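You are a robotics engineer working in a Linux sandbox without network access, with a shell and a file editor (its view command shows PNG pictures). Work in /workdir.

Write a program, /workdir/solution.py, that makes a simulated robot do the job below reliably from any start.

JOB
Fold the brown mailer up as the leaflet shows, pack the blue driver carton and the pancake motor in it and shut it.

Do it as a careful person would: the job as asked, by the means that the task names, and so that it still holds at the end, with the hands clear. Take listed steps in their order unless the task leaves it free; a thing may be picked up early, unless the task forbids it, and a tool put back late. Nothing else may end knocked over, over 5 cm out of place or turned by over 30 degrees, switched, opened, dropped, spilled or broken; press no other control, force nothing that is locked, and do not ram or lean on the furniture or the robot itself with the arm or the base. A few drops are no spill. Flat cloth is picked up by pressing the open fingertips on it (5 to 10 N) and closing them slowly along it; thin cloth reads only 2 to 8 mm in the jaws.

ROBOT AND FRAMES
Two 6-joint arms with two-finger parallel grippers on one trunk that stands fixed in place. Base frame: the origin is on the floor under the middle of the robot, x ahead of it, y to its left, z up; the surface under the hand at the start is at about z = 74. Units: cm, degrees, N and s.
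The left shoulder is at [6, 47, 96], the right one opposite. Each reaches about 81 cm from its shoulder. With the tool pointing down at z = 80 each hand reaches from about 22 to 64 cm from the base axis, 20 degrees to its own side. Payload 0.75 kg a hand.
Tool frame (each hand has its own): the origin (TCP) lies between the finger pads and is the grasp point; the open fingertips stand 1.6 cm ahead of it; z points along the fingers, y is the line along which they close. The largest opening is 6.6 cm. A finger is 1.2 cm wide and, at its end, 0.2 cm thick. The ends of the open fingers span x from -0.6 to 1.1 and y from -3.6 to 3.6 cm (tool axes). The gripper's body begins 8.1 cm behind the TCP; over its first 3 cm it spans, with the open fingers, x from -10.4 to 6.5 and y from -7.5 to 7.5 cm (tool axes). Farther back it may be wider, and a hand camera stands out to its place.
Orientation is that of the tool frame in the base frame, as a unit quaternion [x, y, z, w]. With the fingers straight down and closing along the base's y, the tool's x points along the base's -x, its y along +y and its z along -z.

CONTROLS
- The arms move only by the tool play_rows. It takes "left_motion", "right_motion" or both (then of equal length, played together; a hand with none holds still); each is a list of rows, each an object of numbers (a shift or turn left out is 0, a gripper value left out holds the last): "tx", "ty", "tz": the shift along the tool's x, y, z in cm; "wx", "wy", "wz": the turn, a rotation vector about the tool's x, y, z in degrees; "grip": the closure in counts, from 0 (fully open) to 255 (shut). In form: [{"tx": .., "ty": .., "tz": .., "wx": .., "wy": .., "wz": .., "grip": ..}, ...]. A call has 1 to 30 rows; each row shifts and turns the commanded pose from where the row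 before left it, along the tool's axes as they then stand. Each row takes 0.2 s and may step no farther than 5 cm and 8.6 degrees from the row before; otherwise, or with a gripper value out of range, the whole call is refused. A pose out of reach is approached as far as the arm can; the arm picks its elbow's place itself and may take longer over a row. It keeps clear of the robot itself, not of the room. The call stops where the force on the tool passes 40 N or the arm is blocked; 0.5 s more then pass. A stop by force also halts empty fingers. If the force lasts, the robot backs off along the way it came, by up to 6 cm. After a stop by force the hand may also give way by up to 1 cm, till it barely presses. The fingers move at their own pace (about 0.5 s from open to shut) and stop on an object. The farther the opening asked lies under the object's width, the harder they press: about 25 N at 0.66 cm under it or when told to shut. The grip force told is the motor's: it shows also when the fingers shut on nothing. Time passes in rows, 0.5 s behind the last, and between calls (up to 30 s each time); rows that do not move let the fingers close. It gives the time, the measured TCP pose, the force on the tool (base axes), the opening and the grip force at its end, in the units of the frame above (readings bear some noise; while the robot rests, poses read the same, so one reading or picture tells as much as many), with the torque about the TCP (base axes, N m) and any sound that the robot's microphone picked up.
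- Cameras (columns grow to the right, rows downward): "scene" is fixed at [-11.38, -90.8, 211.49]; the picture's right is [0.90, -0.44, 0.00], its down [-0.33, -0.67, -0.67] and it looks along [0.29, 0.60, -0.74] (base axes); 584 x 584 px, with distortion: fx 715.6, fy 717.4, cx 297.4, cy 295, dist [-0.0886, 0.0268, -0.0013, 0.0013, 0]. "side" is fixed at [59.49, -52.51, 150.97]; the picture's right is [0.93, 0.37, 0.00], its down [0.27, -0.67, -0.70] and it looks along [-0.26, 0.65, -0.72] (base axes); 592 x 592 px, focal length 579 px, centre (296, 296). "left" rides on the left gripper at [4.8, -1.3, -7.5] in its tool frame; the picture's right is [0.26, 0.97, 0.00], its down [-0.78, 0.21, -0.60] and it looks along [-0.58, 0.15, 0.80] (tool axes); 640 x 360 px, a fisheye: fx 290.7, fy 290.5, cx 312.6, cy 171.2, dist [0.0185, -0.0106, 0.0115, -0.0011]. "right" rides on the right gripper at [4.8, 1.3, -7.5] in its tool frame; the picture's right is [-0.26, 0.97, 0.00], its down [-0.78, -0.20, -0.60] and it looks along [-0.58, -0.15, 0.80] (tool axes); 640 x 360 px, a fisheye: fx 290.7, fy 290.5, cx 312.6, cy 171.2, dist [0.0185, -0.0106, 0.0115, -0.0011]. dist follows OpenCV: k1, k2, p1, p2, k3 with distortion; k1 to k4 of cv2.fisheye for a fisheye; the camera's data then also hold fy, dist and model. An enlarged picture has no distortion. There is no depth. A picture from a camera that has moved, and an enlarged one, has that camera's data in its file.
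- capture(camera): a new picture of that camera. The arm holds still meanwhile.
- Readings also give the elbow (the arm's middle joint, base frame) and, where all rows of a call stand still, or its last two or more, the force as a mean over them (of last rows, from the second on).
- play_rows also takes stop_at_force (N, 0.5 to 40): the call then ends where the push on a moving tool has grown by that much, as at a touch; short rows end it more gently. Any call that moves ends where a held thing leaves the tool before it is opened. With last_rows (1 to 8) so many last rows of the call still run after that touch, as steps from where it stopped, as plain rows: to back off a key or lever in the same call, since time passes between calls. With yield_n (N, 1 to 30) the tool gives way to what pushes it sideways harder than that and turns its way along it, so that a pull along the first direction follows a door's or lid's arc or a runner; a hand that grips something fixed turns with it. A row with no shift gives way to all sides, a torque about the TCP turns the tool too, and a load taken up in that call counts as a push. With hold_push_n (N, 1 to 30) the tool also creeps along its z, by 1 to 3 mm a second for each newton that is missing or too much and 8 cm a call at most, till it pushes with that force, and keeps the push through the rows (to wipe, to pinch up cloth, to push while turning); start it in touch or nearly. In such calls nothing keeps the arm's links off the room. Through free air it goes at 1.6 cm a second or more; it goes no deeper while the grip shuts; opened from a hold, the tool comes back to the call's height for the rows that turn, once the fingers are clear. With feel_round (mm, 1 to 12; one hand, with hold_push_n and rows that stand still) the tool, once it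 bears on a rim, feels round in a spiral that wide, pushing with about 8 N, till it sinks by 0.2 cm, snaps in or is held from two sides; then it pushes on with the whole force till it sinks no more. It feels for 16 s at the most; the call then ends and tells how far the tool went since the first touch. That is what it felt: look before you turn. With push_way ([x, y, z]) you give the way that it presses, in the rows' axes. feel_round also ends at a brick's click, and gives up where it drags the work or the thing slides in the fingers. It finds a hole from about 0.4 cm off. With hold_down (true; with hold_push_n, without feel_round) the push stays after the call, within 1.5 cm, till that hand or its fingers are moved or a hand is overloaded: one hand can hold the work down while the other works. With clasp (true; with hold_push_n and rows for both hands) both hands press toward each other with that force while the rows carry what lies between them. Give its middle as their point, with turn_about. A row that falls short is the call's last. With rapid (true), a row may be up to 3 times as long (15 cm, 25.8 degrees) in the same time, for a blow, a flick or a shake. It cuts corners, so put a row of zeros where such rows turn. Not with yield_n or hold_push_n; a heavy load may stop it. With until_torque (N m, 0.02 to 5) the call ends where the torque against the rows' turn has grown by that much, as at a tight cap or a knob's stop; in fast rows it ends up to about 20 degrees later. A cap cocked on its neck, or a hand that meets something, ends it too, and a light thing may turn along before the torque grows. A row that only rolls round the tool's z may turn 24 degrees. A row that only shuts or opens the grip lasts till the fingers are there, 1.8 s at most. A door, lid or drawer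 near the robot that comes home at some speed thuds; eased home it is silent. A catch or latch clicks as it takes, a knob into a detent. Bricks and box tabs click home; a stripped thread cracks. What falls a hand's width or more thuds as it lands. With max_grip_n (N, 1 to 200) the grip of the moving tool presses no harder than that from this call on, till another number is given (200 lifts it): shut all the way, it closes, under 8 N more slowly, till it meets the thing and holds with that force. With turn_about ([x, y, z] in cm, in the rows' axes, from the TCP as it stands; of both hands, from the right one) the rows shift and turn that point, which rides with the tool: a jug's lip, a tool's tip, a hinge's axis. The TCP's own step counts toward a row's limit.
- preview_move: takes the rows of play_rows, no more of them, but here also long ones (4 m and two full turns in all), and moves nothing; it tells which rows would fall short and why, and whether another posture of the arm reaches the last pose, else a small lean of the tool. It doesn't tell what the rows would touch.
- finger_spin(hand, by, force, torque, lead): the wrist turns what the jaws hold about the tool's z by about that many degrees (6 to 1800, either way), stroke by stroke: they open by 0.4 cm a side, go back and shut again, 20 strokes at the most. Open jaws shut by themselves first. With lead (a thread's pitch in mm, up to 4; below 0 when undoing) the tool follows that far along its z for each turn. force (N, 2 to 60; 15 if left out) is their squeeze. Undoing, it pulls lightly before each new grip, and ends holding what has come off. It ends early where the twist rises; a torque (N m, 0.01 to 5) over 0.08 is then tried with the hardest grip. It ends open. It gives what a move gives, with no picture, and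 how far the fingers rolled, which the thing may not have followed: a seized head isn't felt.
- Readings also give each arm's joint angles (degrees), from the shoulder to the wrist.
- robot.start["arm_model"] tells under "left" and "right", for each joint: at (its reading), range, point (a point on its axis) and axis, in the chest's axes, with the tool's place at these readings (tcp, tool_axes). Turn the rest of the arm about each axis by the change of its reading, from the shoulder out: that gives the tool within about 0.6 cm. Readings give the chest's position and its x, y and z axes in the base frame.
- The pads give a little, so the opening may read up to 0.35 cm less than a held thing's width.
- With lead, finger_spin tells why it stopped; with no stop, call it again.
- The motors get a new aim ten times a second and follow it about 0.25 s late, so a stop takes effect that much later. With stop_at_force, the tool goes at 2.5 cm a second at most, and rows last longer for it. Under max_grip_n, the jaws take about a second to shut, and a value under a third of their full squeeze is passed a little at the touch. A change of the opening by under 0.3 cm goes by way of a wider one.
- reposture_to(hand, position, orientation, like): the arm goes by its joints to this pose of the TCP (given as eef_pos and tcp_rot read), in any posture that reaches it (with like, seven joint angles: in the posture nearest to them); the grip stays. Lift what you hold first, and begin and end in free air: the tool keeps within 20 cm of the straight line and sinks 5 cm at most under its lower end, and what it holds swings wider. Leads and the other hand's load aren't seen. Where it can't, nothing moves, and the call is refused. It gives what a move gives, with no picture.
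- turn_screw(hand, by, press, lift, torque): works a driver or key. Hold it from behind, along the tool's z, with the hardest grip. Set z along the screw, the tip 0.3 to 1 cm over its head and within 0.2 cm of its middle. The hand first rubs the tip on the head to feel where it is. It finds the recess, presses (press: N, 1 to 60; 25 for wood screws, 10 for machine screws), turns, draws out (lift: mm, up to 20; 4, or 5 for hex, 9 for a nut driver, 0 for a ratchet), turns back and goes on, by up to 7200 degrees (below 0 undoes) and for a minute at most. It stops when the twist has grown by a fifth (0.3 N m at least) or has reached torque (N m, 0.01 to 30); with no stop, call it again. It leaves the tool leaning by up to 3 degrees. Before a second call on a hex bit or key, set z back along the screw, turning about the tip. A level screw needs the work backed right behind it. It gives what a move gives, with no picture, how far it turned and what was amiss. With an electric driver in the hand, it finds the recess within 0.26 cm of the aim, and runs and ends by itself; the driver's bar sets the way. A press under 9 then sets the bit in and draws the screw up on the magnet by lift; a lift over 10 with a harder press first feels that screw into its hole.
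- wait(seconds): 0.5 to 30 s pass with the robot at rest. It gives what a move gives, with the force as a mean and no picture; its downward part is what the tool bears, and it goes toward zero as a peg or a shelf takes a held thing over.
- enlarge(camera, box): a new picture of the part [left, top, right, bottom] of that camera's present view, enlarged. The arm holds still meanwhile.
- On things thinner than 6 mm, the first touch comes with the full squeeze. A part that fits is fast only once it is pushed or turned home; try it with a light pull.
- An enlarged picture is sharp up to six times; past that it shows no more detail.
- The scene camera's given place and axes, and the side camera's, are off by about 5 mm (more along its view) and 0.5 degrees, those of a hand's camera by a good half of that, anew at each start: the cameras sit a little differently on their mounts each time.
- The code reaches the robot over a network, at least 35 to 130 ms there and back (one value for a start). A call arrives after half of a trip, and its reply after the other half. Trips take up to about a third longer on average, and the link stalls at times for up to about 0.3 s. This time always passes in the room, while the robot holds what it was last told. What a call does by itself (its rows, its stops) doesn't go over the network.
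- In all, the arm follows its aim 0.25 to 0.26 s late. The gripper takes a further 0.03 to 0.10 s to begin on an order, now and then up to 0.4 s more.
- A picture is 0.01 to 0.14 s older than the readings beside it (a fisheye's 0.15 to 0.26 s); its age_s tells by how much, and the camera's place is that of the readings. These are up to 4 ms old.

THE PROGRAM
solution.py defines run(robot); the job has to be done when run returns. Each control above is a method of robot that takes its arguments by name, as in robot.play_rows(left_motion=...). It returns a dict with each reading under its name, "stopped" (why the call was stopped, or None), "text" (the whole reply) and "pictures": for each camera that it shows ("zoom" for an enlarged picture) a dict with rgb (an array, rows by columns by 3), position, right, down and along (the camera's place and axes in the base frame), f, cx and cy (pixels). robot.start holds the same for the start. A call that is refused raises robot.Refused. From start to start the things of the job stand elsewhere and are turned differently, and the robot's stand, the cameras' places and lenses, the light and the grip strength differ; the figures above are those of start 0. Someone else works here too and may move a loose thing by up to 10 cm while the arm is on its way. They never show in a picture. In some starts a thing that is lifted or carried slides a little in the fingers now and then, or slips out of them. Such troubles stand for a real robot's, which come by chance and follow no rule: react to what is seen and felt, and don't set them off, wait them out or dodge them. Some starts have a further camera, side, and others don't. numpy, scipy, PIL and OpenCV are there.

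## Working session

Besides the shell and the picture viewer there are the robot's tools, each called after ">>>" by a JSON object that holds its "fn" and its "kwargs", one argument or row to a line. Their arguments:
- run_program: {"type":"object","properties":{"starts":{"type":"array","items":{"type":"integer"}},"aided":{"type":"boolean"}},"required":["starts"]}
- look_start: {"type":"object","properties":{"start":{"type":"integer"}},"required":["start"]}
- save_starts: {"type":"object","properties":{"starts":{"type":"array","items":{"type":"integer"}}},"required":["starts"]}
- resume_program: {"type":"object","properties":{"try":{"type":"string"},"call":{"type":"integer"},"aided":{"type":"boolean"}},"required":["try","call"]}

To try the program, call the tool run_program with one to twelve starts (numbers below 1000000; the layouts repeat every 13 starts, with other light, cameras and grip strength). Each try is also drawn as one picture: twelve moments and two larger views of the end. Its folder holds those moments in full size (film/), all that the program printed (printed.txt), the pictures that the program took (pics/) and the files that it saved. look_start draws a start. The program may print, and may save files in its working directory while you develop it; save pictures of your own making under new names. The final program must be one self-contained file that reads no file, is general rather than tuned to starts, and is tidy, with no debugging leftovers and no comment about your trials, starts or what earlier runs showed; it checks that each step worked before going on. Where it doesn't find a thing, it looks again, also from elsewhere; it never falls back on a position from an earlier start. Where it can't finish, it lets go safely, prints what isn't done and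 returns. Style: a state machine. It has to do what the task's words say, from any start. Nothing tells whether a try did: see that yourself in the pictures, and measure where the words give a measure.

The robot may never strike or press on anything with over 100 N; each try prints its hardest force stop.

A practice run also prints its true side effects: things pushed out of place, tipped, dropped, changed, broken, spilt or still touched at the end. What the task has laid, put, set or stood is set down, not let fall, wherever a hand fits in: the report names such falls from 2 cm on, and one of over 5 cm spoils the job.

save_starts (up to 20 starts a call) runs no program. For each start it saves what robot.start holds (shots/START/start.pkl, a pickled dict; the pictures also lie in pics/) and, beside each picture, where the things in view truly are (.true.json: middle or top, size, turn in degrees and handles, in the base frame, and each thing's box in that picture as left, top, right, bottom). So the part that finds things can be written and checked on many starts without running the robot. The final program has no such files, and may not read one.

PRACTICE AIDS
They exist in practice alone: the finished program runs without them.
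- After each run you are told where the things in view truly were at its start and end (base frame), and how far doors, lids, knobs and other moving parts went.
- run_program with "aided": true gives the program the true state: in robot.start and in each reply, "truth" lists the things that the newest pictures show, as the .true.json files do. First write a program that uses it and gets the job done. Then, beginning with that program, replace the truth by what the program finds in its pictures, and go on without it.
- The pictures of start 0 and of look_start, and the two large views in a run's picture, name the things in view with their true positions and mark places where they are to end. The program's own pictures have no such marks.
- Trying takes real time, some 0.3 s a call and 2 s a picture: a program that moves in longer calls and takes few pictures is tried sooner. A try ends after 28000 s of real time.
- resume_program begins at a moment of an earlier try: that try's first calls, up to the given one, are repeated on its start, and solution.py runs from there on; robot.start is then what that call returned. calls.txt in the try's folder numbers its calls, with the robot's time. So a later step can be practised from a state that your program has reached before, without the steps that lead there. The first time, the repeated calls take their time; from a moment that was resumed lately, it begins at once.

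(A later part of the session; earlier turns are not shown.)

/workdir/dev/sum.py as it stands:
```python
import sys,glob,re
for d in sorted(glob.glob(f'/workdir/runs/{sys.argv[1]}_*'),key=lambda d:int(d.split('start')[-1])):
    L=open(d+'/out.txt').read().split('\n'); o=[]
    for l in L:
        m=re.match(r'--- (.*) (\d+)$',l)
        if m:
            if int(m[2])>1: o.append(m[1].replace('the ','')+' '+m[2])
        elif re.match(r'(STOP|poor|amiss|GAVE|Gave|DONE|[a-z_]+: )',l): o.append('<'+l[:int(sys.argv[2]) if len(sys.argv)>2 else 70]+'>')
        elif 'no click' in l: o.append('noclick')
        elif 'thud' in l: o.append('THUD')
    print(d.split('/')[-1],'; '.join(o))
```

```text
truly, at the end (base frame, cm): brown mailer middle [32.6, 3.1, 74.1], turned -92.0 degrees; blue driver carton middle [32.3, 6.5, 75.2], turned 178.0 degrees; pancake motor middle [32.6, -0.3, 75.2], turned 115.0 degrees; brown mailer left wall top middle [32.9, 12.6, 80.4], turned to 92.6 degrees (shut 90.0, open 0.0); brown mailer right wall top middle [32.3, -6.5, 80.4], turned to 92.7 degrees (shut 90.0, open 0.0); brown mailer left front ear middle [29.4, 12.7, 77.3], turned to 89.5 degrees (shut 90.0, open 0.0); brown mailer right front ear middle [28.9, -6.3, 77.3], turned to 89.5 degrees (shut 90.0, open 0.0); brown mailer left lid wing middle [33.1, 11.6, 77.9], turned to 93.5 degrees (shut 90.0, open 0.0); brown mailer right lid wing middle [32.6, -5.5, 77.9], turned to 92.8 degrees (shut 90.0, open 0.0); brown mailer left outer wall middle [32.9, 12.9, 77.3], turned to 89.6 degrees (shut 90.0, open 0.0); brown mailer right outer wall middle [32.3, -6.8, 77.3], turned to 89.6 degrees (shut 90.0, open 0.0); brown mailer left inner wall middle [32.9, 12.2, 77.3], turned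 to 86.8 degrees (shut 90.0, open 0.0); brown mailer right inner wall middle [32.4, -6.1, 77.3], turned to 86.6 degrees (shut 90.0, open 0.0); brown mailer left back ear middle [36.2, 12.5, 77.2], turned to 89.5 degrees (shut 90.0, open 0.0); brown mailer lid middle [32.8, 3.1, 80.2], turned to 92.4 degrees (shut 90.0, open 0.0); brown mailer front wall middle [26.5, 3.2, 77.3], turned to 86.2 degrees (shut 90.0, open 0.0)
truly, parts that move: brown mailer left back ear turns from 90 (shut) to 0 (open) degrees: 0 at the start, -23.6 to 152.6 on the way, 89.5 at the end; brown mailer left outer wall turns from 90 (shut) to 0 (open) degrees: -0 at the start, -0 to 90.8 on the way, 89.6 at the end; brown mailer left wall top turns from 90 (shut) to 0 (open) degrees: 0 at the start, -0.3 to 93.9 on the way, 92.6 at the end; brown mailer left inner wall turns from 90 (shut) to 0 (open) degrees: 0 at the start, 0 to 126.6 on the way, 86.8 at the end; brown mailer right outer wall turns from 90 (shut) to 0 (open) degrees: -0 at the start, -0.1 to 90.6 on the way, 89.6 at the end; brown mailer right front ear turns from 90 (shut) to 0 (open) degrees: -0 at the start, -35.8 to 154.8 on the way, 89.5 at the end; brown mailer right wall top turns from 90 (shut) to 0 (open) degrees: 0 at the start, -0.2 to 94.9 on the way, 92.7 at the end; brown mailer right inner wall turns from 90 (shut) to 0 (open) degrees: 0 at the start, 0 to 126.2 on the way, 86.6 at the end

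start 76: the program ran to its end; ended at 990 s after 410 calls; force stops 0; side effects: none; picture: runs/114_start76/film.png
truly, at the start (base frame, cm): brown mailer middle [35.2, 6.6, 74.1], turned -110.0 degrees; blue driver carton middle [25.4, 38.6, 74.9], turned -28.0 degrees; brown mailer inside top [35.6, 6.5, 74.3], turned -110.0 degrees; pancake motor middle [31.1, -20.6, 74.9], turned -127.0 degrees; brown mailer right back ear middle [39.5, -7.8, 74.1], turned to 0.0 degrees (shut 90.0, open 0.0); brown mailer right outer wall middle [30.8, -5.6, 74.1], turned to -0.0 degrees (shut 90.0, open 0.0); brown mailer right wall top middle [29.6, -8.9, 74.1], turned to 0.0 degrees (shut 90.0, open 0.0); brown mailer right inner wall middle [28.5, -12.1, 74.1], turned to 0.0 degrees (shut 90.0, open 0.0); brown mailer back wall middle [43.7, 3.5, 74.1], turned to -0.0 degrees (shut 90.0, open 0.0); brown mailer right front ear middle [22.7, -1.8, 74.1], turned to -0.0 degrees (shut 90.0, open 0.0); brown mailer right lid wing middle [48.4, -9.9, 74.1], turned to 0.0 degrees (shut 90.0, open 0.0); brown mailer left front ear middle [30.9, 21.0, 74.1], turned to -0.0 degrees (shut 90.0, open 0.0); brown mailer lid middle [52.1, 0.5, 74.1], turned to -0.0 degrees (shut 90.0, open 0.0); brown mailer front wall middle [26.7, 9.6, 74.1], turned to 0.0 degrees (shut 90.0, open 0.0); brown mailer left wall top middle [40.8, 22.1, 74.1], turned to 0.0 degrees (shut 90.0, open 0.0); brown mailer left inner wall middle [41.9, 25.3, 74.1], turned to 0.0 degrees (shut 90.0, open 0.0)
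truly, at the end (base frame, cm): brown mailer middle [33.5, 3.0, 74.1], turned -90.0 degrees; blue driver carton middle [32.5, 6.0, 75.2], turned -179.0 degrees; brown mailer inside top [33.9, 3.0, 74.3], turned -90.0 degrees; pancake motor middle [32.8, -0.5, 75.2], turned 52.0 degrees; brown mailer left wall top middle [33.4, 12.5, 80.4], turned to 93.0 degrees (shut 90.0, open 0.0); brown mailer right wall top middle [33.5, -6.6, 80.4], turned to 92.0 degrees (shut 90.0, open 0.0); brown mailer left front ear middle [30.0, 12.5, 77.3], turned to 89.5 degrees (shut 90.0, open 0.0); brown mailer left lid wing middle [33.5, 11.6, 77.9], turned to 91.1 degrees (shut 90.0, open 0.0); brown mailer left outer wall middle [33.4, 12.8, 77.3], turned to 89.6 degrees (shut 90.0, open 0.0); brown mailer right front ear middle [30.1, -6.6, 77.3], turned to 89.5 degrees (shut 90.0, open 0.0); brown mailer right lid wing middle [33.5, -5.5, 77.9], turned to 94.7 degrees (shut 90.0, open 0.0); brown mailer left inner wall middle [33.4, 12.1, 77.3], turned to 86.4 degrees (shut 90.0, open 0.0); brown mailer right outer wall middle [33.5, -6.9, 77.3], turned to 89.6 degrees (shut 90.0, open 0.0); brown mailer right inner wall middle [33.5, -6.2, 77.3], turned to 87.3 degrees (shut 90.0, open 0.0); brown mailer lid middle [33.5, 3.0, 80.2], turned to 91.1 degrees (shut 90.0, open 0.0); brown mailer left back ear middle [36.7, 12.5, 77.1], turned to 89.5 degrees (shut 90.0, open 0.0)
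truly, parts that move: brown mailer right back ear turns from 90 (shut) to 0 (open) degrees: 0 at the start, -19.2 to 154.1 on the way, 89.5 at the end; brown mailer right outer wall turns from 90 (shut) to 0 (open) degrees: -0 at the start, -0.1 to 90.7 on the way, 89.6 at the end; brown mailer right wall top turns from 90 (shut) to 0 (open) degrees: 0 at the start, -0.3 to 94.1 on the way, 92 at the end; brown mailer right inner wall turns from 90 (shut) to 0 (open) degrees: 0 at the start, 0 to 124.5 on the way, 87.3 at the end; brown mailer back wall turns from 90 (shut) to 0 (open) degrees: -0 at the start, -0 to 144.7 on the way, 91.2 at the end; brown mailer right front ear turns from 90 (shut) to 0 (open) degrees: -0 at the start, -42.5 to 153.9 on the way, 89.5 at the end; brown mailer right lid wing turns from 90 (shut) to 0 (open) degrees: 0 at the start, 0 to 161.8 on the way, 94.7 at the end; brown mailer left front ear turns from 90 (shut) to 0 (open) degrees: -0 at the start, -42.5 to 149.1 on the way, 89.5 at the end

start 77: the program ran to its end; ended at 2084 s after 1479 calls; force stops 1, the hardest at 47 N; side effects: none; picture: runs/114_start77/film.png
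truly, at the start (base frame, cm): brown mailer middle [34.0, 8.1, 74.1], turned -111.0 degrees; blue driver carton middle [34.6, 42.7, 74.9], turned -46.0 degrees; brown mailer inside top [34.4, 8.0, 74.3], turned -111.0 degrees; pancake motor middle [32.8, -19.6, 74.9], turned -107.0 degrees; brown mailer right outer wall middle [29.5, -4.0, 74.1], turned to -0.0 degrees (shut 90.0, open 0.0); brown mailer right wall top middle [28.2, -7.3, 74.1], turned to 0.0 degrees (shut 90.0, open 0.0); brown mailer right front ear middle [21.4, -0.1, 74.1], turned to -0.0 degrees (shut 90.0, open 0.0); brown mailer right inner wall middle [27.0, -10.5, 74.1], turned to 0.0 degrees (shut 90.0, open 0.0); brown mailer right back ear middle [38.1, -6.3, 74.1], turned to 0.0 degrees (shut 90.0, open 0.0); brown mailer front wall middle [25.6, 11.3, 74.1], turned to 0.0 degrees (shut 90.0, open 0.0); brown mailer back wall middle [42.5, 4.9, 74.1], turned to -0.0 degrees (shut 90.0, open 0.0); brown mailer right lid wing middle [47.0, -8.5, 74.1], turned to 0.0 degrees (shut 90.0, open 0.0); brown mailer left inner wall middle [41.0, 26.8, 74.1], turned to 0.0 degrees (shut 90.0, open 0.0); brown mailer lid middle [50.8, 1.8, 74.1], turned to -0.0 degrees (shut 90.0, open 0.0); brown mailer left outer wall middle [38.6, 20.3, 74.1], turned to -0.0 degrees (shut 90.0, open 0.0); brown mailer left front ear middle [30.0, 22.6, 74.1], turned to -0.0 degrees (shut 90.0, open 0.0)
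truly, at the end (base frame, cm): brown mailer middle [29.9, 0.0, 74.1], turned -87.0 degrees; blue driver carton middle [31.9, 2.7, 75.2], turned -177.0 degrees; brown mailer inside top [30.3, 0.0, 74.3], turned -87.0 degrees; pancake motor middle [45.6, -2.2, 74.9], turned -132.0 degrees; brown mailer tuck flap middle [35.4, 0.2, 94.7], turned to -0.9 degrees (shut 90.0, open 0.0); brown mailer left lid wing middle [33.6, 10.2, 86.1], turned to 55.8 degrees (shut 90.0, open 0.0); brown mailer right lid wing middle [34.5, -9.8, 86.1], turned to 55.5 degrees (shut 90.0, open 0.0); brown mailer lid middle [36.0, 0.3, 86.2], turned to 9.3 degrees (shut 90.0, open 0.0); brown mailer right wall top middle [30.4, -9.5, 80.4], turned to 90.7 degrees (shut 90.0, open 0.0); brown mailer left wall top middle [29.5, 9.5, 80.4], turned to 90.7 degrees (shut 90.0, open 0.0); brown mailer right outer wall middle [30.4, -9.9, 77.3], turned to 89.5 degrees (shut 90.0, open 0.0); brown mailer left outer wall middle [29.4, 9.8, 77.3], turned to 89.5 degrees (shut 90.0, open 0.0); brown mailer right inner wall middle [30.4, -9.2, 77.3], turned to 88.6 degrees (shut 90.0, open 0.0); brown mailer right front ear middle [26.9, -9.7, 77.4], turned to 89.5 degrees (shut 90.0, open 0.0); brown mailer left back ear middle [33.0, 9.6, 77.4], turned to 89.5 degrees (shut 90.0, open 0.0); brown mailer left inner wall middle [29.5, 9.1, 77.3], turned to 88.7 degrees (shut 90.0, open 0.0)
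truly, parts that move: brown mailer right outer wall turns from 90 (shut) to 0 (open) degrees: -0 at the start, -0.1 to 91.2 on the way, 89.5 at the end; brown mailer right wall top turns from 90 (shut) to 0 (open) degrees: 0 at the start, -0.4 to 94.2 on the way, 90.7 at the end; brown mailer right front ear turns from 90 (shut) to 0 (open) degrees: -0 at the start, -28.4 to 153.8 on the way, 89.5 at the end; brown mailer right inner wall turns from 90 (shut) to 0 (open) degrees: 0 at the start, -0.4 to 124.6 on the way, 88.6 at the end; brown mailer right back ear turns from 90 (shut) to 0 (open) degrees: 0 at the start, -22.3 to 154.5 on the way, 89.5 at the end; brown mailer front wall turns from 90 (shut) to 0 (open) degrees: 0 at the start, 0 to 147.2 on the way, 85.1 at the end; brown mailer back wall turns from 90 (shut) to 0 (open) degrees: -0 at the start, -0 to 146 on the way, 84.8 at the end; brown mailer right lid wing turns from 90 (shut) to 0 (open) degrees: 0 at the start, 0 to 100.7 on the way, 55.5 at the end

start 78: the program ran to its end; ended at 968 s after 388 calls; force stops 0; side effects: none; picture: runs/114_start78/film.png
truly, at the start (base frame, cm): brown mailer middle [34.3, 14.3, 74.1], turned -93.0 degrees; blue driver carton middle [31.2, 41.9, 74.9], turned -10.0 degrees; brown mailer inside top [34.7, 14.3, 74.3], turned -93.0 degrees; pancake motor middle [42.0, -20.8, 74.9], turned -80.0 degrees; brown mailer right wall top middle [33.3, -2.2, 74.1], turned to 0.0 degrees (shut 90.0, open 0.0); brown mailer right outer wall middle [33.5, 1.3, 74.1], turned to -0.0 degrees (shut 90.0, open 0.0); brown mailer right inner wall middle [33.1, -5.6, 74.1], turned to 0.0 degrees (shut 90.0, open 0.0); brown mailer right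 back ear middle [42.4, 1.6, 74.1], turned to 0.0 degrees (shut 90.0, open 0.0); brown mailer right front ear middle [24.6, 2.7, 74.1], turned to -0.0 degrees (shut 90.0, open 0.0); brown mailer right lid wing middle [51.6, 2.2, 74.1], turned to 0.0 degrees (shut 90.0, open 0.0); brown mailer back wall middle [43.3, 13.7, 74.1], turned to -0.0 degrees (shut 90.0, open 0.0); brown mailer front wall middle [25.3, 14.8, 74.1], turned to 0.0 degrees (shut 90.0, open 0.0); brown mailer left inner wall middle [35.5, 34.2, 74.1], turned to 0.0 degrees (shut 90.0, open 0.0); brown mailer left wall top middle [35.3, 30.7, 74.1], turned to 0.0 degrees (shut 90.0, open 0.0); brown mailer lid middle [52.2, 13.2, 74.1], turned to -0.0 degrees (shut 90.0, open 0.0); brown mailer left outer wall middle [35.1, 27.3, 74.1], turned to -0.0 degrees (shut 90.0, open 0.0)
truly, at the end (base frame, cm): brown mailer middle [32.5, 3.3, 74.1], turned -92.0 degrees; blue driver carton middle [32.7, 6.7, 75.2], turned 178.0 degrees; brown mailer inside top [32.9, 3.2, 74.3], turned -92.0 degrees; pancake motor middle [32.4, -0.1, 75.2], turned 95.0 degrees; brown mailer left wall top middle [32.9, 12.8, 80.4], turned to 91.6 degrees (shut 90.0, open 0.0); brown mailer right wall top middle [32.1, -6.3, 80.4], turned to 91.8 degrees (shut 90.0, open 0.0); brown mailer left front ear middle [29.3, 12.9, 77.4], turned to 89.5 degrees (shut 90.0, open 0.0); brown mailer right front ear middle [28.6, -6.1, 77.4], turned to 89.5 degrees (shut 90.0, open 0.0); brown mailer left lid wing middle [33.0, 11.7, 77.9], turned to 95.0 degrees (shut 90.0, open 0.0); brown mailer right lid wing middle [32.4, -5.3, 77.9], turned to 92.7 degrees (shut 90.0, open 0.0); brown mailer left outer wall middle [32.9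, 13.1, 77.3], turned to 89.6 degrees (shut 90.0, open 0.0); brown mailer right outer wall middle [32.1, -6.6, 77.3], turned to 89.6 degrees (shut 90.0, open 0.0); brown mailer left inner wall middle [32.8, 12.4, 77.3], turned to 87.7 degrees (shut 90.0, open 0.0); brown mailer right inner wall middle [32.2, -5.9, 77.3], turned to 87.6 degrees (shut 90.0, open 0.0); brown mailer left back ear middle [36.1, 12.6, 77.2], turned to 89.5 degrees (shut 90.0, open 0.0); brown mailer lid middle [32.7, 3.2, 80.2], turned to 92.3 degrees (shut 90.0, open 0.0)
truly, parts that move: brown mailer right wall top turns from 90 (shut) to 0 (open) degrees: 0 at the start, -0.3 to 94 on the way, 91.8 at the end; brown mailer right outer wall turns from 90 (shut) to 0 (open) degrees: -0 at the start, -0.1 to 91.7 on the way, 89.6 at the end; brown mailer right inner wall turns from 90 (shut) to 0 (open) degrees: 0 at the start, 0 to 123.9 on the way, 87.6 at the end; brown mailer right back ear turns from 90 (shut) to 0 (open) degrees: 0 at the start, -21.5 to 154.3 on the way, 89.5 at the end; brown mailer right front ear turns from 90 (shut) to 0 (open) degrees: -0 at the start, -34.1 to 158.4 on the way, 89.5 at the end; brown mailer right lid wing turns from 90 (shut) to 0 (open) degrees: 0 at the start, 0 to 159.7 on the way, 92.7 at the end; brown mailer back wall turns from 90 (shut) to 0 (open) degrees: -0 at the start, -0 to 145.6 on the way, 90 at the end; brown mailer front wall turns from 90 (shut) to 0 (open) degrees: 0 at the start, 0 to 148.5 on the way, 85 at the end

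start 79: the program ran to its end; ended at 984 s after 409 calls; force stops 0; side effects: none; picture: runs/114_start79/film.png
truly, at the start (base frame, cm): brown mailer middle [33.3, 13.9, 74.1], turned -71.0 degrees; blue driver carton middle [40.8, 40.0, 74.9], turned -6.0 degrees; brown mailer inside top [33.7, 14.1, 74.3], turned -71.0 degrees; pancake motor middle [26.4, -22.8, 74.9], turned -96.0 degrees; brown mailer left back ear middle [37.8, 28.3, 74.1], turned to 0.0 degrees (shut 90.0, open 0.0); brown mailer right front ear middle [28.8, -0.4, 74.1], turned to -0.0 degrees (shut 90.0, open 0.0); brown mailer left lid wing middle [46.7, 30.2, 74.1], turned to 0.0 degrees (shut 90.0, open 0.0); brown mailer right outer wall middle [37.5, 1.6, 74.1], turned to -0.0 degrees (shut 90.0, open 0.0); brown mailer right wall top middle [38.6, -1.7, 74.1], turned to 0.0 degrees (shut 90.0, open 0.0); brown mailer left wall top middle [27.9, 29.5, 74.1], turned to 0.0 degrees (shut 90.0, open 0.0); brown mailer left outer wall middle [29.0, 26.2, 74.1], turned to -0.0 degrees (shut 90.0, open 0.0); brown mailer left inner wall middle [26.8, 32.8, 74.1], turned to 0.0 degrees (shut 90.0, open 0.0); brown mailer front wall middle [24.7, 11.0, 74.1], turned to 0.0 degrees (shut 90.0, open 0.0); brown mailer right inner wall middle [39.8, -4.9, 74.1], turned to 0.0 degrees (shut 90.0, open 0.0); brown mailer back wall middle [41.9, 16.9, 74.1], turned to -0.0 degrees (shut 90.0, open 0.0); brown mailer lid middle [50.2, 19.8, 74.1], turned to -0.0 degrees (shut 90.0, open 0.0)
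truly, at the end (base frame, cm): brown mailer middle [33.1, 2.6, 74.1], turned -92.0 degrees; blue driver carton middle [33.2, 5.8, 75.2], turned 178.0 degrees; brown mailer inside top [33.5, 2.6, 74.3], turned -92.0 degrees; pancake motor middle [33.2, -0.8, 75.2], turned 80.0 degrees; brown mailer right wall top middle [32.7, -6.9, 80.4], turned to 92.5 degrees (shut 90.0, open 0.0); brown mailer left wall top middle [33.4, 12.2, 80.4], turned to 92.7 degrees (shut 90.0, open 0.0); brown mailer right front ear middle [29.3, -6.7, 77.3], turned to 89.5 degrees (shut 90.0, open 0.0); brown mailer right lid wing middle [32.8, -5.9, 77.9], turned to 93.8 degrees (shut 90.0, open 0.0); brown mailer left front ear middle [30.0, 12.3, 77.3], turned to 89.5 degrees (shut 90.0, open 0.0); brown mailer left lid wing middle [33.5, 11.2, 77.9], turned to 93.4 degrees (shut 90.0, open 0.0); brown mailer right outer wall middle [32.7, -7.2, 77.3], turned to 89.6 degrees (shut 90.0, open 0.0); brown mailer right inner wall middle [32.7, -6.5, 77.3], turned to 86.9 degrees (shut 90.0, open 0.0); brown mailer left outer wall middle [33.4, 12.5, 77.3], turned to 89.6 degrees (shut 90.0, open 0.0); brown mailer left inner wall middle [33.4, 11.8, 77.3], turned to 86.7 degrees (shut 90.0, open 0.0); brown mailer right back ear middle [35.9, -7.0, 77.1], turned to 89.5 degrees (shut 90.0, open 0.0); brown mailer lid middle [33.1, 2.6, 80.2], turned to 91.1 degrees (shut 90.0, open 0.0)
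truly, parts that move: brown mailer left back ear turns from 90 (shut) to 0 (open) degrees: 0 at the start, -27.2 to 151.9 on the way, 89.5 at the end; brown mailer right front ear turns from 90 (shut) to 0 (open) degrees: -0 at the start, -43 to 152.8 on the way, 89.5 at the end; brown mailer left lid wing turns from 90 (shut) to 0 (open) degrees: 0 at the start, 0 to 159.9 on the way, 93.4 at the end; brown mailer right outer wall turns from 90 (shut) to 0 (open) degrees: -0 at the start, -0.1 to 90.5 on the way, 89.6 at the end; brown mailer right wall top turns from 90 (shut) to 0 (open) degrees: 0 at the start, -0.2 to 94.7 on the way, 92.5 at the end; brown mailer left wall top turns from 90 (shut) to 0 (open) degrees: 0 at the start, -0.3 to 94.9 on the way, 92.7 at the end; brown mailer left outer wall turns from 90 (shut) to 0 (open) degrees: -0 at the start, -0 to 90.5 on the way, 89.6 at the end; brown mailer left inner wall turns from 90 (shut) to 0 (open) degrees: 0 at the start, -0.2 to 126.9 on the way, 86.7 at the end

start 80: the program ran to its end; ended at 967 s after 403 calls; force stops 0; side effects: none; picture: runs/114_start80/film.png
truly, at the start (base frame, cm): brown mailer middle [33.1, 12.7, 74.1], turned -79.0 degrees; blue driver carton middle [41.2, 46.3, 74.9], turned -14.0 degrees; brown mailer inside top [33.5, 12.8, 74.3], turned -79.0 degrees; pancake motor middle [32.3, -24.1, 74.9], turned -79.0 degrees; brown mailer right outer wall middle [35.5, -0.1, 74.1], turned to -0.0 degrees (shut 90.0, open 0.0); brown mailer right wall top middle [36.1, -3.5, 74.1], turned to 0.0 degrees (shut 90.0, open 0.0); brown mailer right inner wall middle [36.8, -6.9, 74.1], turned to 0.0 degrees (shut 90.0, open 0.0); brown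 mailer right front ear middle [26.6, -0.9, 74.1], turned to -0.0 degrees (shut 90.0, open 0.0); brown mailer right back ear middle [44.1, 2.5, 74.1], turned to 0.0 degrees (shut 90.0, open 0.0); brown mailer front wall middle [24.2, 11.0, 74.1], turned to 0.0 degrees (shut 90.0, open 0.0); brown mailer back wall middle [42.0, 14.4, 74.1], turned to -0.0 degrees (shut 90.0, open 0.0); brown mailer right lid wing middle [52.8, 5.2, 74.1], turned to 0.0 degrees (shut 90.0, open 0.0); brown mailer left wall top middle [30.0, 28.9, 74.1], turned to 0.0 degrees (shut 90.0, open 0.0); brown mailer left outer wall middle [30.6, 25.5, 74.1], turned to -0.0 degrees (shut 90.0, open 0.0); brown mailer left inner wall middle [29.3, 32.3, 74.1], turned to 0.0 degrees (shut 90.0, open 0.0); brown mailer lid middle [50.7, 16.0, 74.1], turned to -0.0 degrees (shut 90.0, open 0.0)
truly, at the end (base frame, cm): brown mailer middle [33.0, 2.5, 74.1], turned -90.0 degrees; blue driver carton middle [32.5, 5.6, 75.2], turned 180.0 degrees; brown mailer inside top [33.4, 2.5, 74.3], turned -90.0 degrees; pancake motor middle [32.6, -0.9, 75.2], turned 100.0 degrees; brown mailer left wall top middle [33.0, 12.0, 80.4], turned to 91.7 degrees (shut 90.0, open 0.0); brown mailer right wall top middle [33.0, -7.0, 80.4], turned to 91.6 degrees (shut 90.0, open 0.0); brown mailer left front ear middle [29.4, 12.0, 77.4], turned to 89.5 degrees (shut 90.0, open 0.0); brown mailer right front ear middle [29.4, -7.0, 77.4], turned to 89.5 degrees (shut 90.0, open 0.0); brown mailer left lid wing middle [33.0, 11.0, 77.9], turned to 94.4 degrees (shut 90.0, open 0.0); brown mailer right lid wing middle [33.0, -6.0, 77.9], turned to 93.8 degrees (shut 90.0, open 0.0); brown mailer left outer wall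 middle [33.0, 12.4, 77.3], turned to 89.6 degrees (shut 90.0, open 0.0); brown mailer right outer wall middle [33.0, -7.3, 77.3], turned to 89.6 degrees (shut 90.0, open 0.0); brown mailer left inner wall middle [33.0, 11.6, 77.3], turned to 87.6 degrees (shut 90.0, open 0.0); brown mailer right inner wall middle [33.0, -6.6, 77.3], turned to 87.8 degrees (shut 90.0, open 0.0); brown mailer lid middle [33.0, 2.5, 80.2], turned to 91.2 degrees (shut 90.0, open 0.0); brown mailer left back ear middle [36.2, 12.0, 77.1], turned to 89.5 degrees (shut 90.0, open 0.0)
truly, parts that move: brown mailer right outer wall turns from 90 (shut) to 0 (open) degrees: -0 at the start, -0.1 to 91.4 on the way, 89.6 at the end; brown mailer right wall top turns from 90 (shut) to 0 (open) degrees: 0 at the start, -0.2 to 94.1 on the way, 91.6 at the end; brown mailer right inner wall turns from 90 (shut) to 0 (open) degrees: 0 at the start, 0 to 124.3 on the way, 87.8 at the end; brown mailer right front ear turns from 90 (shut) to 0 (open) degrees: -0 at the start, -33.3 to 154.5 on the way, 89.5 at the end; brown mailer right back ear turns from 90 (shut) to 0 (open) degrees: 0 at the start, -21.3 to 154.4 on the way, 89.5 at the end; brown mailer front wall turns from 90 (shut) to 0 (open) degrees: 0 at the start, 0 to 148.3 on the way, 85.1 at the end; brown mailer back wall turns from 90 (shut) to 0 (open) degrees: -0 at the start, -0 to 145.6 on the way, 91.1 at the end; brown mailer right lid wing turns from 90 (shut) to 0 (open) degrees: 0 at the start, 0 to 160.9 on the way, 93.8 at the end

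start 81: the program ran to its end; ended at 997 s after 404 calls; force stops 0; side effects: none; picture: runs/114_start81/film.png
truly, at the start (base frame, cm): brown mailer middle [34.7, 8.8, 74.1], turned -60.0 degrees; blue driver carton middle [31.9, 43.7, 74.9], turned -14.0 degrees; brown mailer inside top [35.0, 9.0, 74.3], turned -60.0 degrees; pancake motor middle [43.7, -16.2, 74.9], turned -113.0 degrees; brown mailer right front ear middle [32.9, -6.2, 74.1], turned to -0.0 degrees (shut 90.0, open 0.0); brown mailer front wall middle [26.8, 4.3, 74.1], turned to 0.0 degrees (shut 90.0, open 0.0); brown mailer right outer wall middle [41.1, -2.5, 74.1], turned to -0.0 degrees (shut 90.0, open 0.0); brown mailer right wall top middle [42.8, -5.6, 74.1], turned to 0.0 degrees (shut 90.0, open 0.0); brown mailer right inner wall middle [44.5, -8.5, 74.1], turned to 0.0 degrees (shut 90.0, open 0.0); brown mailer left front ear middle [20.9, 14.9, 74.1], turned to -0.0 degrees (shut 90.0, open 0.0); brown mailer right back ear middle [48.4, 2.6, 74.1], turned to 0.0 degrees (shut 90.0, open 0.0); brown mailer back wall middle [42.6, 13.2, 74.1], turned to -0.0 degrees (shut 90.0, open 0.0); brown mailer left outer wall middle [28.2, 20.1, 74.1], turned to -0.0 degrees (shut 90.0, open 0.0); brown mailer left wall top middle [26.5, 23.1, 74.1], turned to 0.0 degrees (shut 90.0, open 0.0); brown mailer left lid wing middle [44.9, 27.3, 74.1], turned to 0.0 degrees (shut 90.0, open 0.0); brown mailer left back ear middle [36.4, 23.7, 74.1], turned to 0.0 degrees (shut 90.0, open 0.0)
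truly, at the end (base frame, cm): brown mailer middle [33.6, 2.6, 74.1], turned -91.0 degrees; blue driver carton middle [33.1, 5.8, 75.2], turned 178.0 degrees; brown mailer inside top [34.0, 2.6, 74.3], turned -91.0 degrees; pancake motor middle [33.1, -0.8, 75.2], turned 66.0 degrees; brown mailer right wall top middle [33.5, -7.0, 80.4], turned to 92.7 degrees (shut 90.0, open 0.0); brown mailer left wall top middle [33.8, 12.1, 80.4], turned to 92.1 degrees (shut 90.0, open 0.0); brown mailer right front ear middle [30.1, -6.9, 77.3], turned to 89.5 degrees (shut 90.0, open 0.0); brown mailer left front ear middle [30.3, 12.1, 77.3], turned to 89.5 degrees (shut 90.0, open 0.0); brown mailer right lid wing middle [33.6, -6.0, 77.9], turned to 93.0 degrees (shut 90.0, open 0.0); brown mailer left lid wing middle [33.8, 11.1, 77.9], turned to 93.5 degrees (shut 90.0, open 0.0); brown mailer right outer wall middle [33.5, -7.3, 77.3], turned to 89.6 degrees (shut 90.0, open 0.0); brown mailer left outer wall middle [33.8, 12.4, 77.3], turned to 89.6 degrees (shut 90.0, open 0.0); brown mailer right inner wall middle [33.5, -6.6, 77.3], turned to 86.7 degrees (shut 90.0, open 0.0); brown mailer left inner wall middle [33.8, 11.7, 77.3], turned to 87.2 degrees (shut 90.0, open 0.0); brown mailer lid middle [33.7, 2.6, 80.2], turned to 91.2 degrees (shut 90.0, open 0.0); brown mailer right back ear middle [36.7, -7.0, 77.1], turned to 89.5 degrees (shut 90.0, open 0.0)
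truly, parts that move: brown mailer right front ear turns from 90 (shut) to 0 (open) degrees: -0 at the start, -31.5 to 154.2 on the way, 89.5 at the end; brown mailer front wall turns from 90 (shut) to 0 (open) degrees: 0 at the start, 0 to 147.9 on the way, 86.5 at the end; brown mailer right outer wall turns from 90 (shut) to 0 (open) degrees: -0 at the start, -0.1 to 90.6 on the way, 89.6 at the end; brown mailer right wall top turns from 90 (shut) to 0 (open) degrees: 0 at the start, -0.2 to 94.9 on the way, 92.7 at the end; brown mailer right inner wall turns from 90 (shut) to 0 (open) degrees: 0 at the start, -0.1 to 126.4 on the way, 86.7 at the end; brown mailer left front ear turns from 90 (shut) to 0 (open) degrees: -0 at the start, -31.5 to 149.2 on the way, 89.5 at the end; brown mailer right back ear turns from 90 (shut) to 0 (open) degrees: 0 at the start, -35.5 to 152.8 on the way, 89.5 at the end; brown mailer back wall turns from 90 (shut) to 0 (open) degrees: -0 at the start, -0 to 150.4 on the way, 91.1 at the end
```

```bash
cd /workdir && python3 dev/sum.py 114 60
```

```text
114_start62 turning mailer square 2; centring box 2; <DONE 952.7 1283 >
114_start71 centring box 2; <DONE 958.9 1294 >
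114_start72 turning mailer square 2; centring box 2; <DONE 967.8 1204 >
114_start73 placing blank 2; placing blank 3; turning mailer square 2; <DONE 996.1 1249 >
114_start74 placing blank 2; turning mailer square 2; centring box 2; <DONE 964.6 1223 >
114_start75 turning mailer square 2; <amiss ['front', 'back'] ['front']>; setting wings 2; centring box 2; <DONE 994.9 1324 >
114_start76 turning mailer square 2; squaring front wall for right one 2; <DONE 989.4 1235 >
114_start77 turning mailer square 2; <STOP 308 stopped in row 3 (right hand): the held thing left >; <pack: the pancake motor has slipped out>; packing pancake motor 2; <pack: the pancake motor isn't held well>; getting over mishaps 2; packing pancake motor 3; <STOP 350 stopped in row 9 (right hand): the held thing left >; <pack: the pancake motor has slipped out>; getting over mishaps 3; packing pancake motor 4; <poor fit [  51.35  746.9  1035.82]>; <poor fit [ 87.71 639.57 474.03]>; centring box 2; <poor fit [ 89.58 705.64 745.32]>; centring box 3; <poor fit [ 78.53 701.07 684.14]>; centring box 4; <poor fit [ 44.56 703.48 984.88]>; centring box 5; <poor fit [  35.41  698.51 1128.89]>; centring box 6; <poor fit [  29.72  764.94 1463.1 ]>; centring box 7; <STOP 1281 stopped in row 2 (right hand): the force on the to>; <wings: stopped in row 2 (right hand): the force on the tool >; getting over mishaps 4; <STOP 1282 stopped in row 6 (right hand): the arm was blocked>; <wings: stopped in row 6 (right hand): the arm was blocked (a>; getting over mishaps 5; <poor fit [  34.65  727.75 1454.81]>; centring box 8; centring box 9; <amiss ['front', 'back', 'left outer', 'right front ear'] ['f>; centring box 10; setting wings 2; <amiss ['front'] ['front']>; centring box 11; setting wings 3; <amiss ['front', 'left front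 ear'] ['front']>; centring box 12; setting wings 4; <amiss ['front', 'back', 'left outer', 'right front ear'] ['f>; centring box 13; <GAVE UP centring the box 2076.0 2465>; <Gave up centring the box. Not done: shutting the lid.>
114_start78 turning mailer square 2; centring box 2; <DONE 967.8 1216 >
114_start79 placing blank 2; turning mailer square 2; centring box 2; <DONE 983.5 1239 >
114_start80 placing blank 2; turning mailer square 2; centring box 2; <STOP 386 stopped in row 2 (left hand): the held thing left t>; <DONE 966.3 1234 >
114_start81 placing blank 2; turning mailer square 2; centring box 2; <DONE 996.7 1261 >
```

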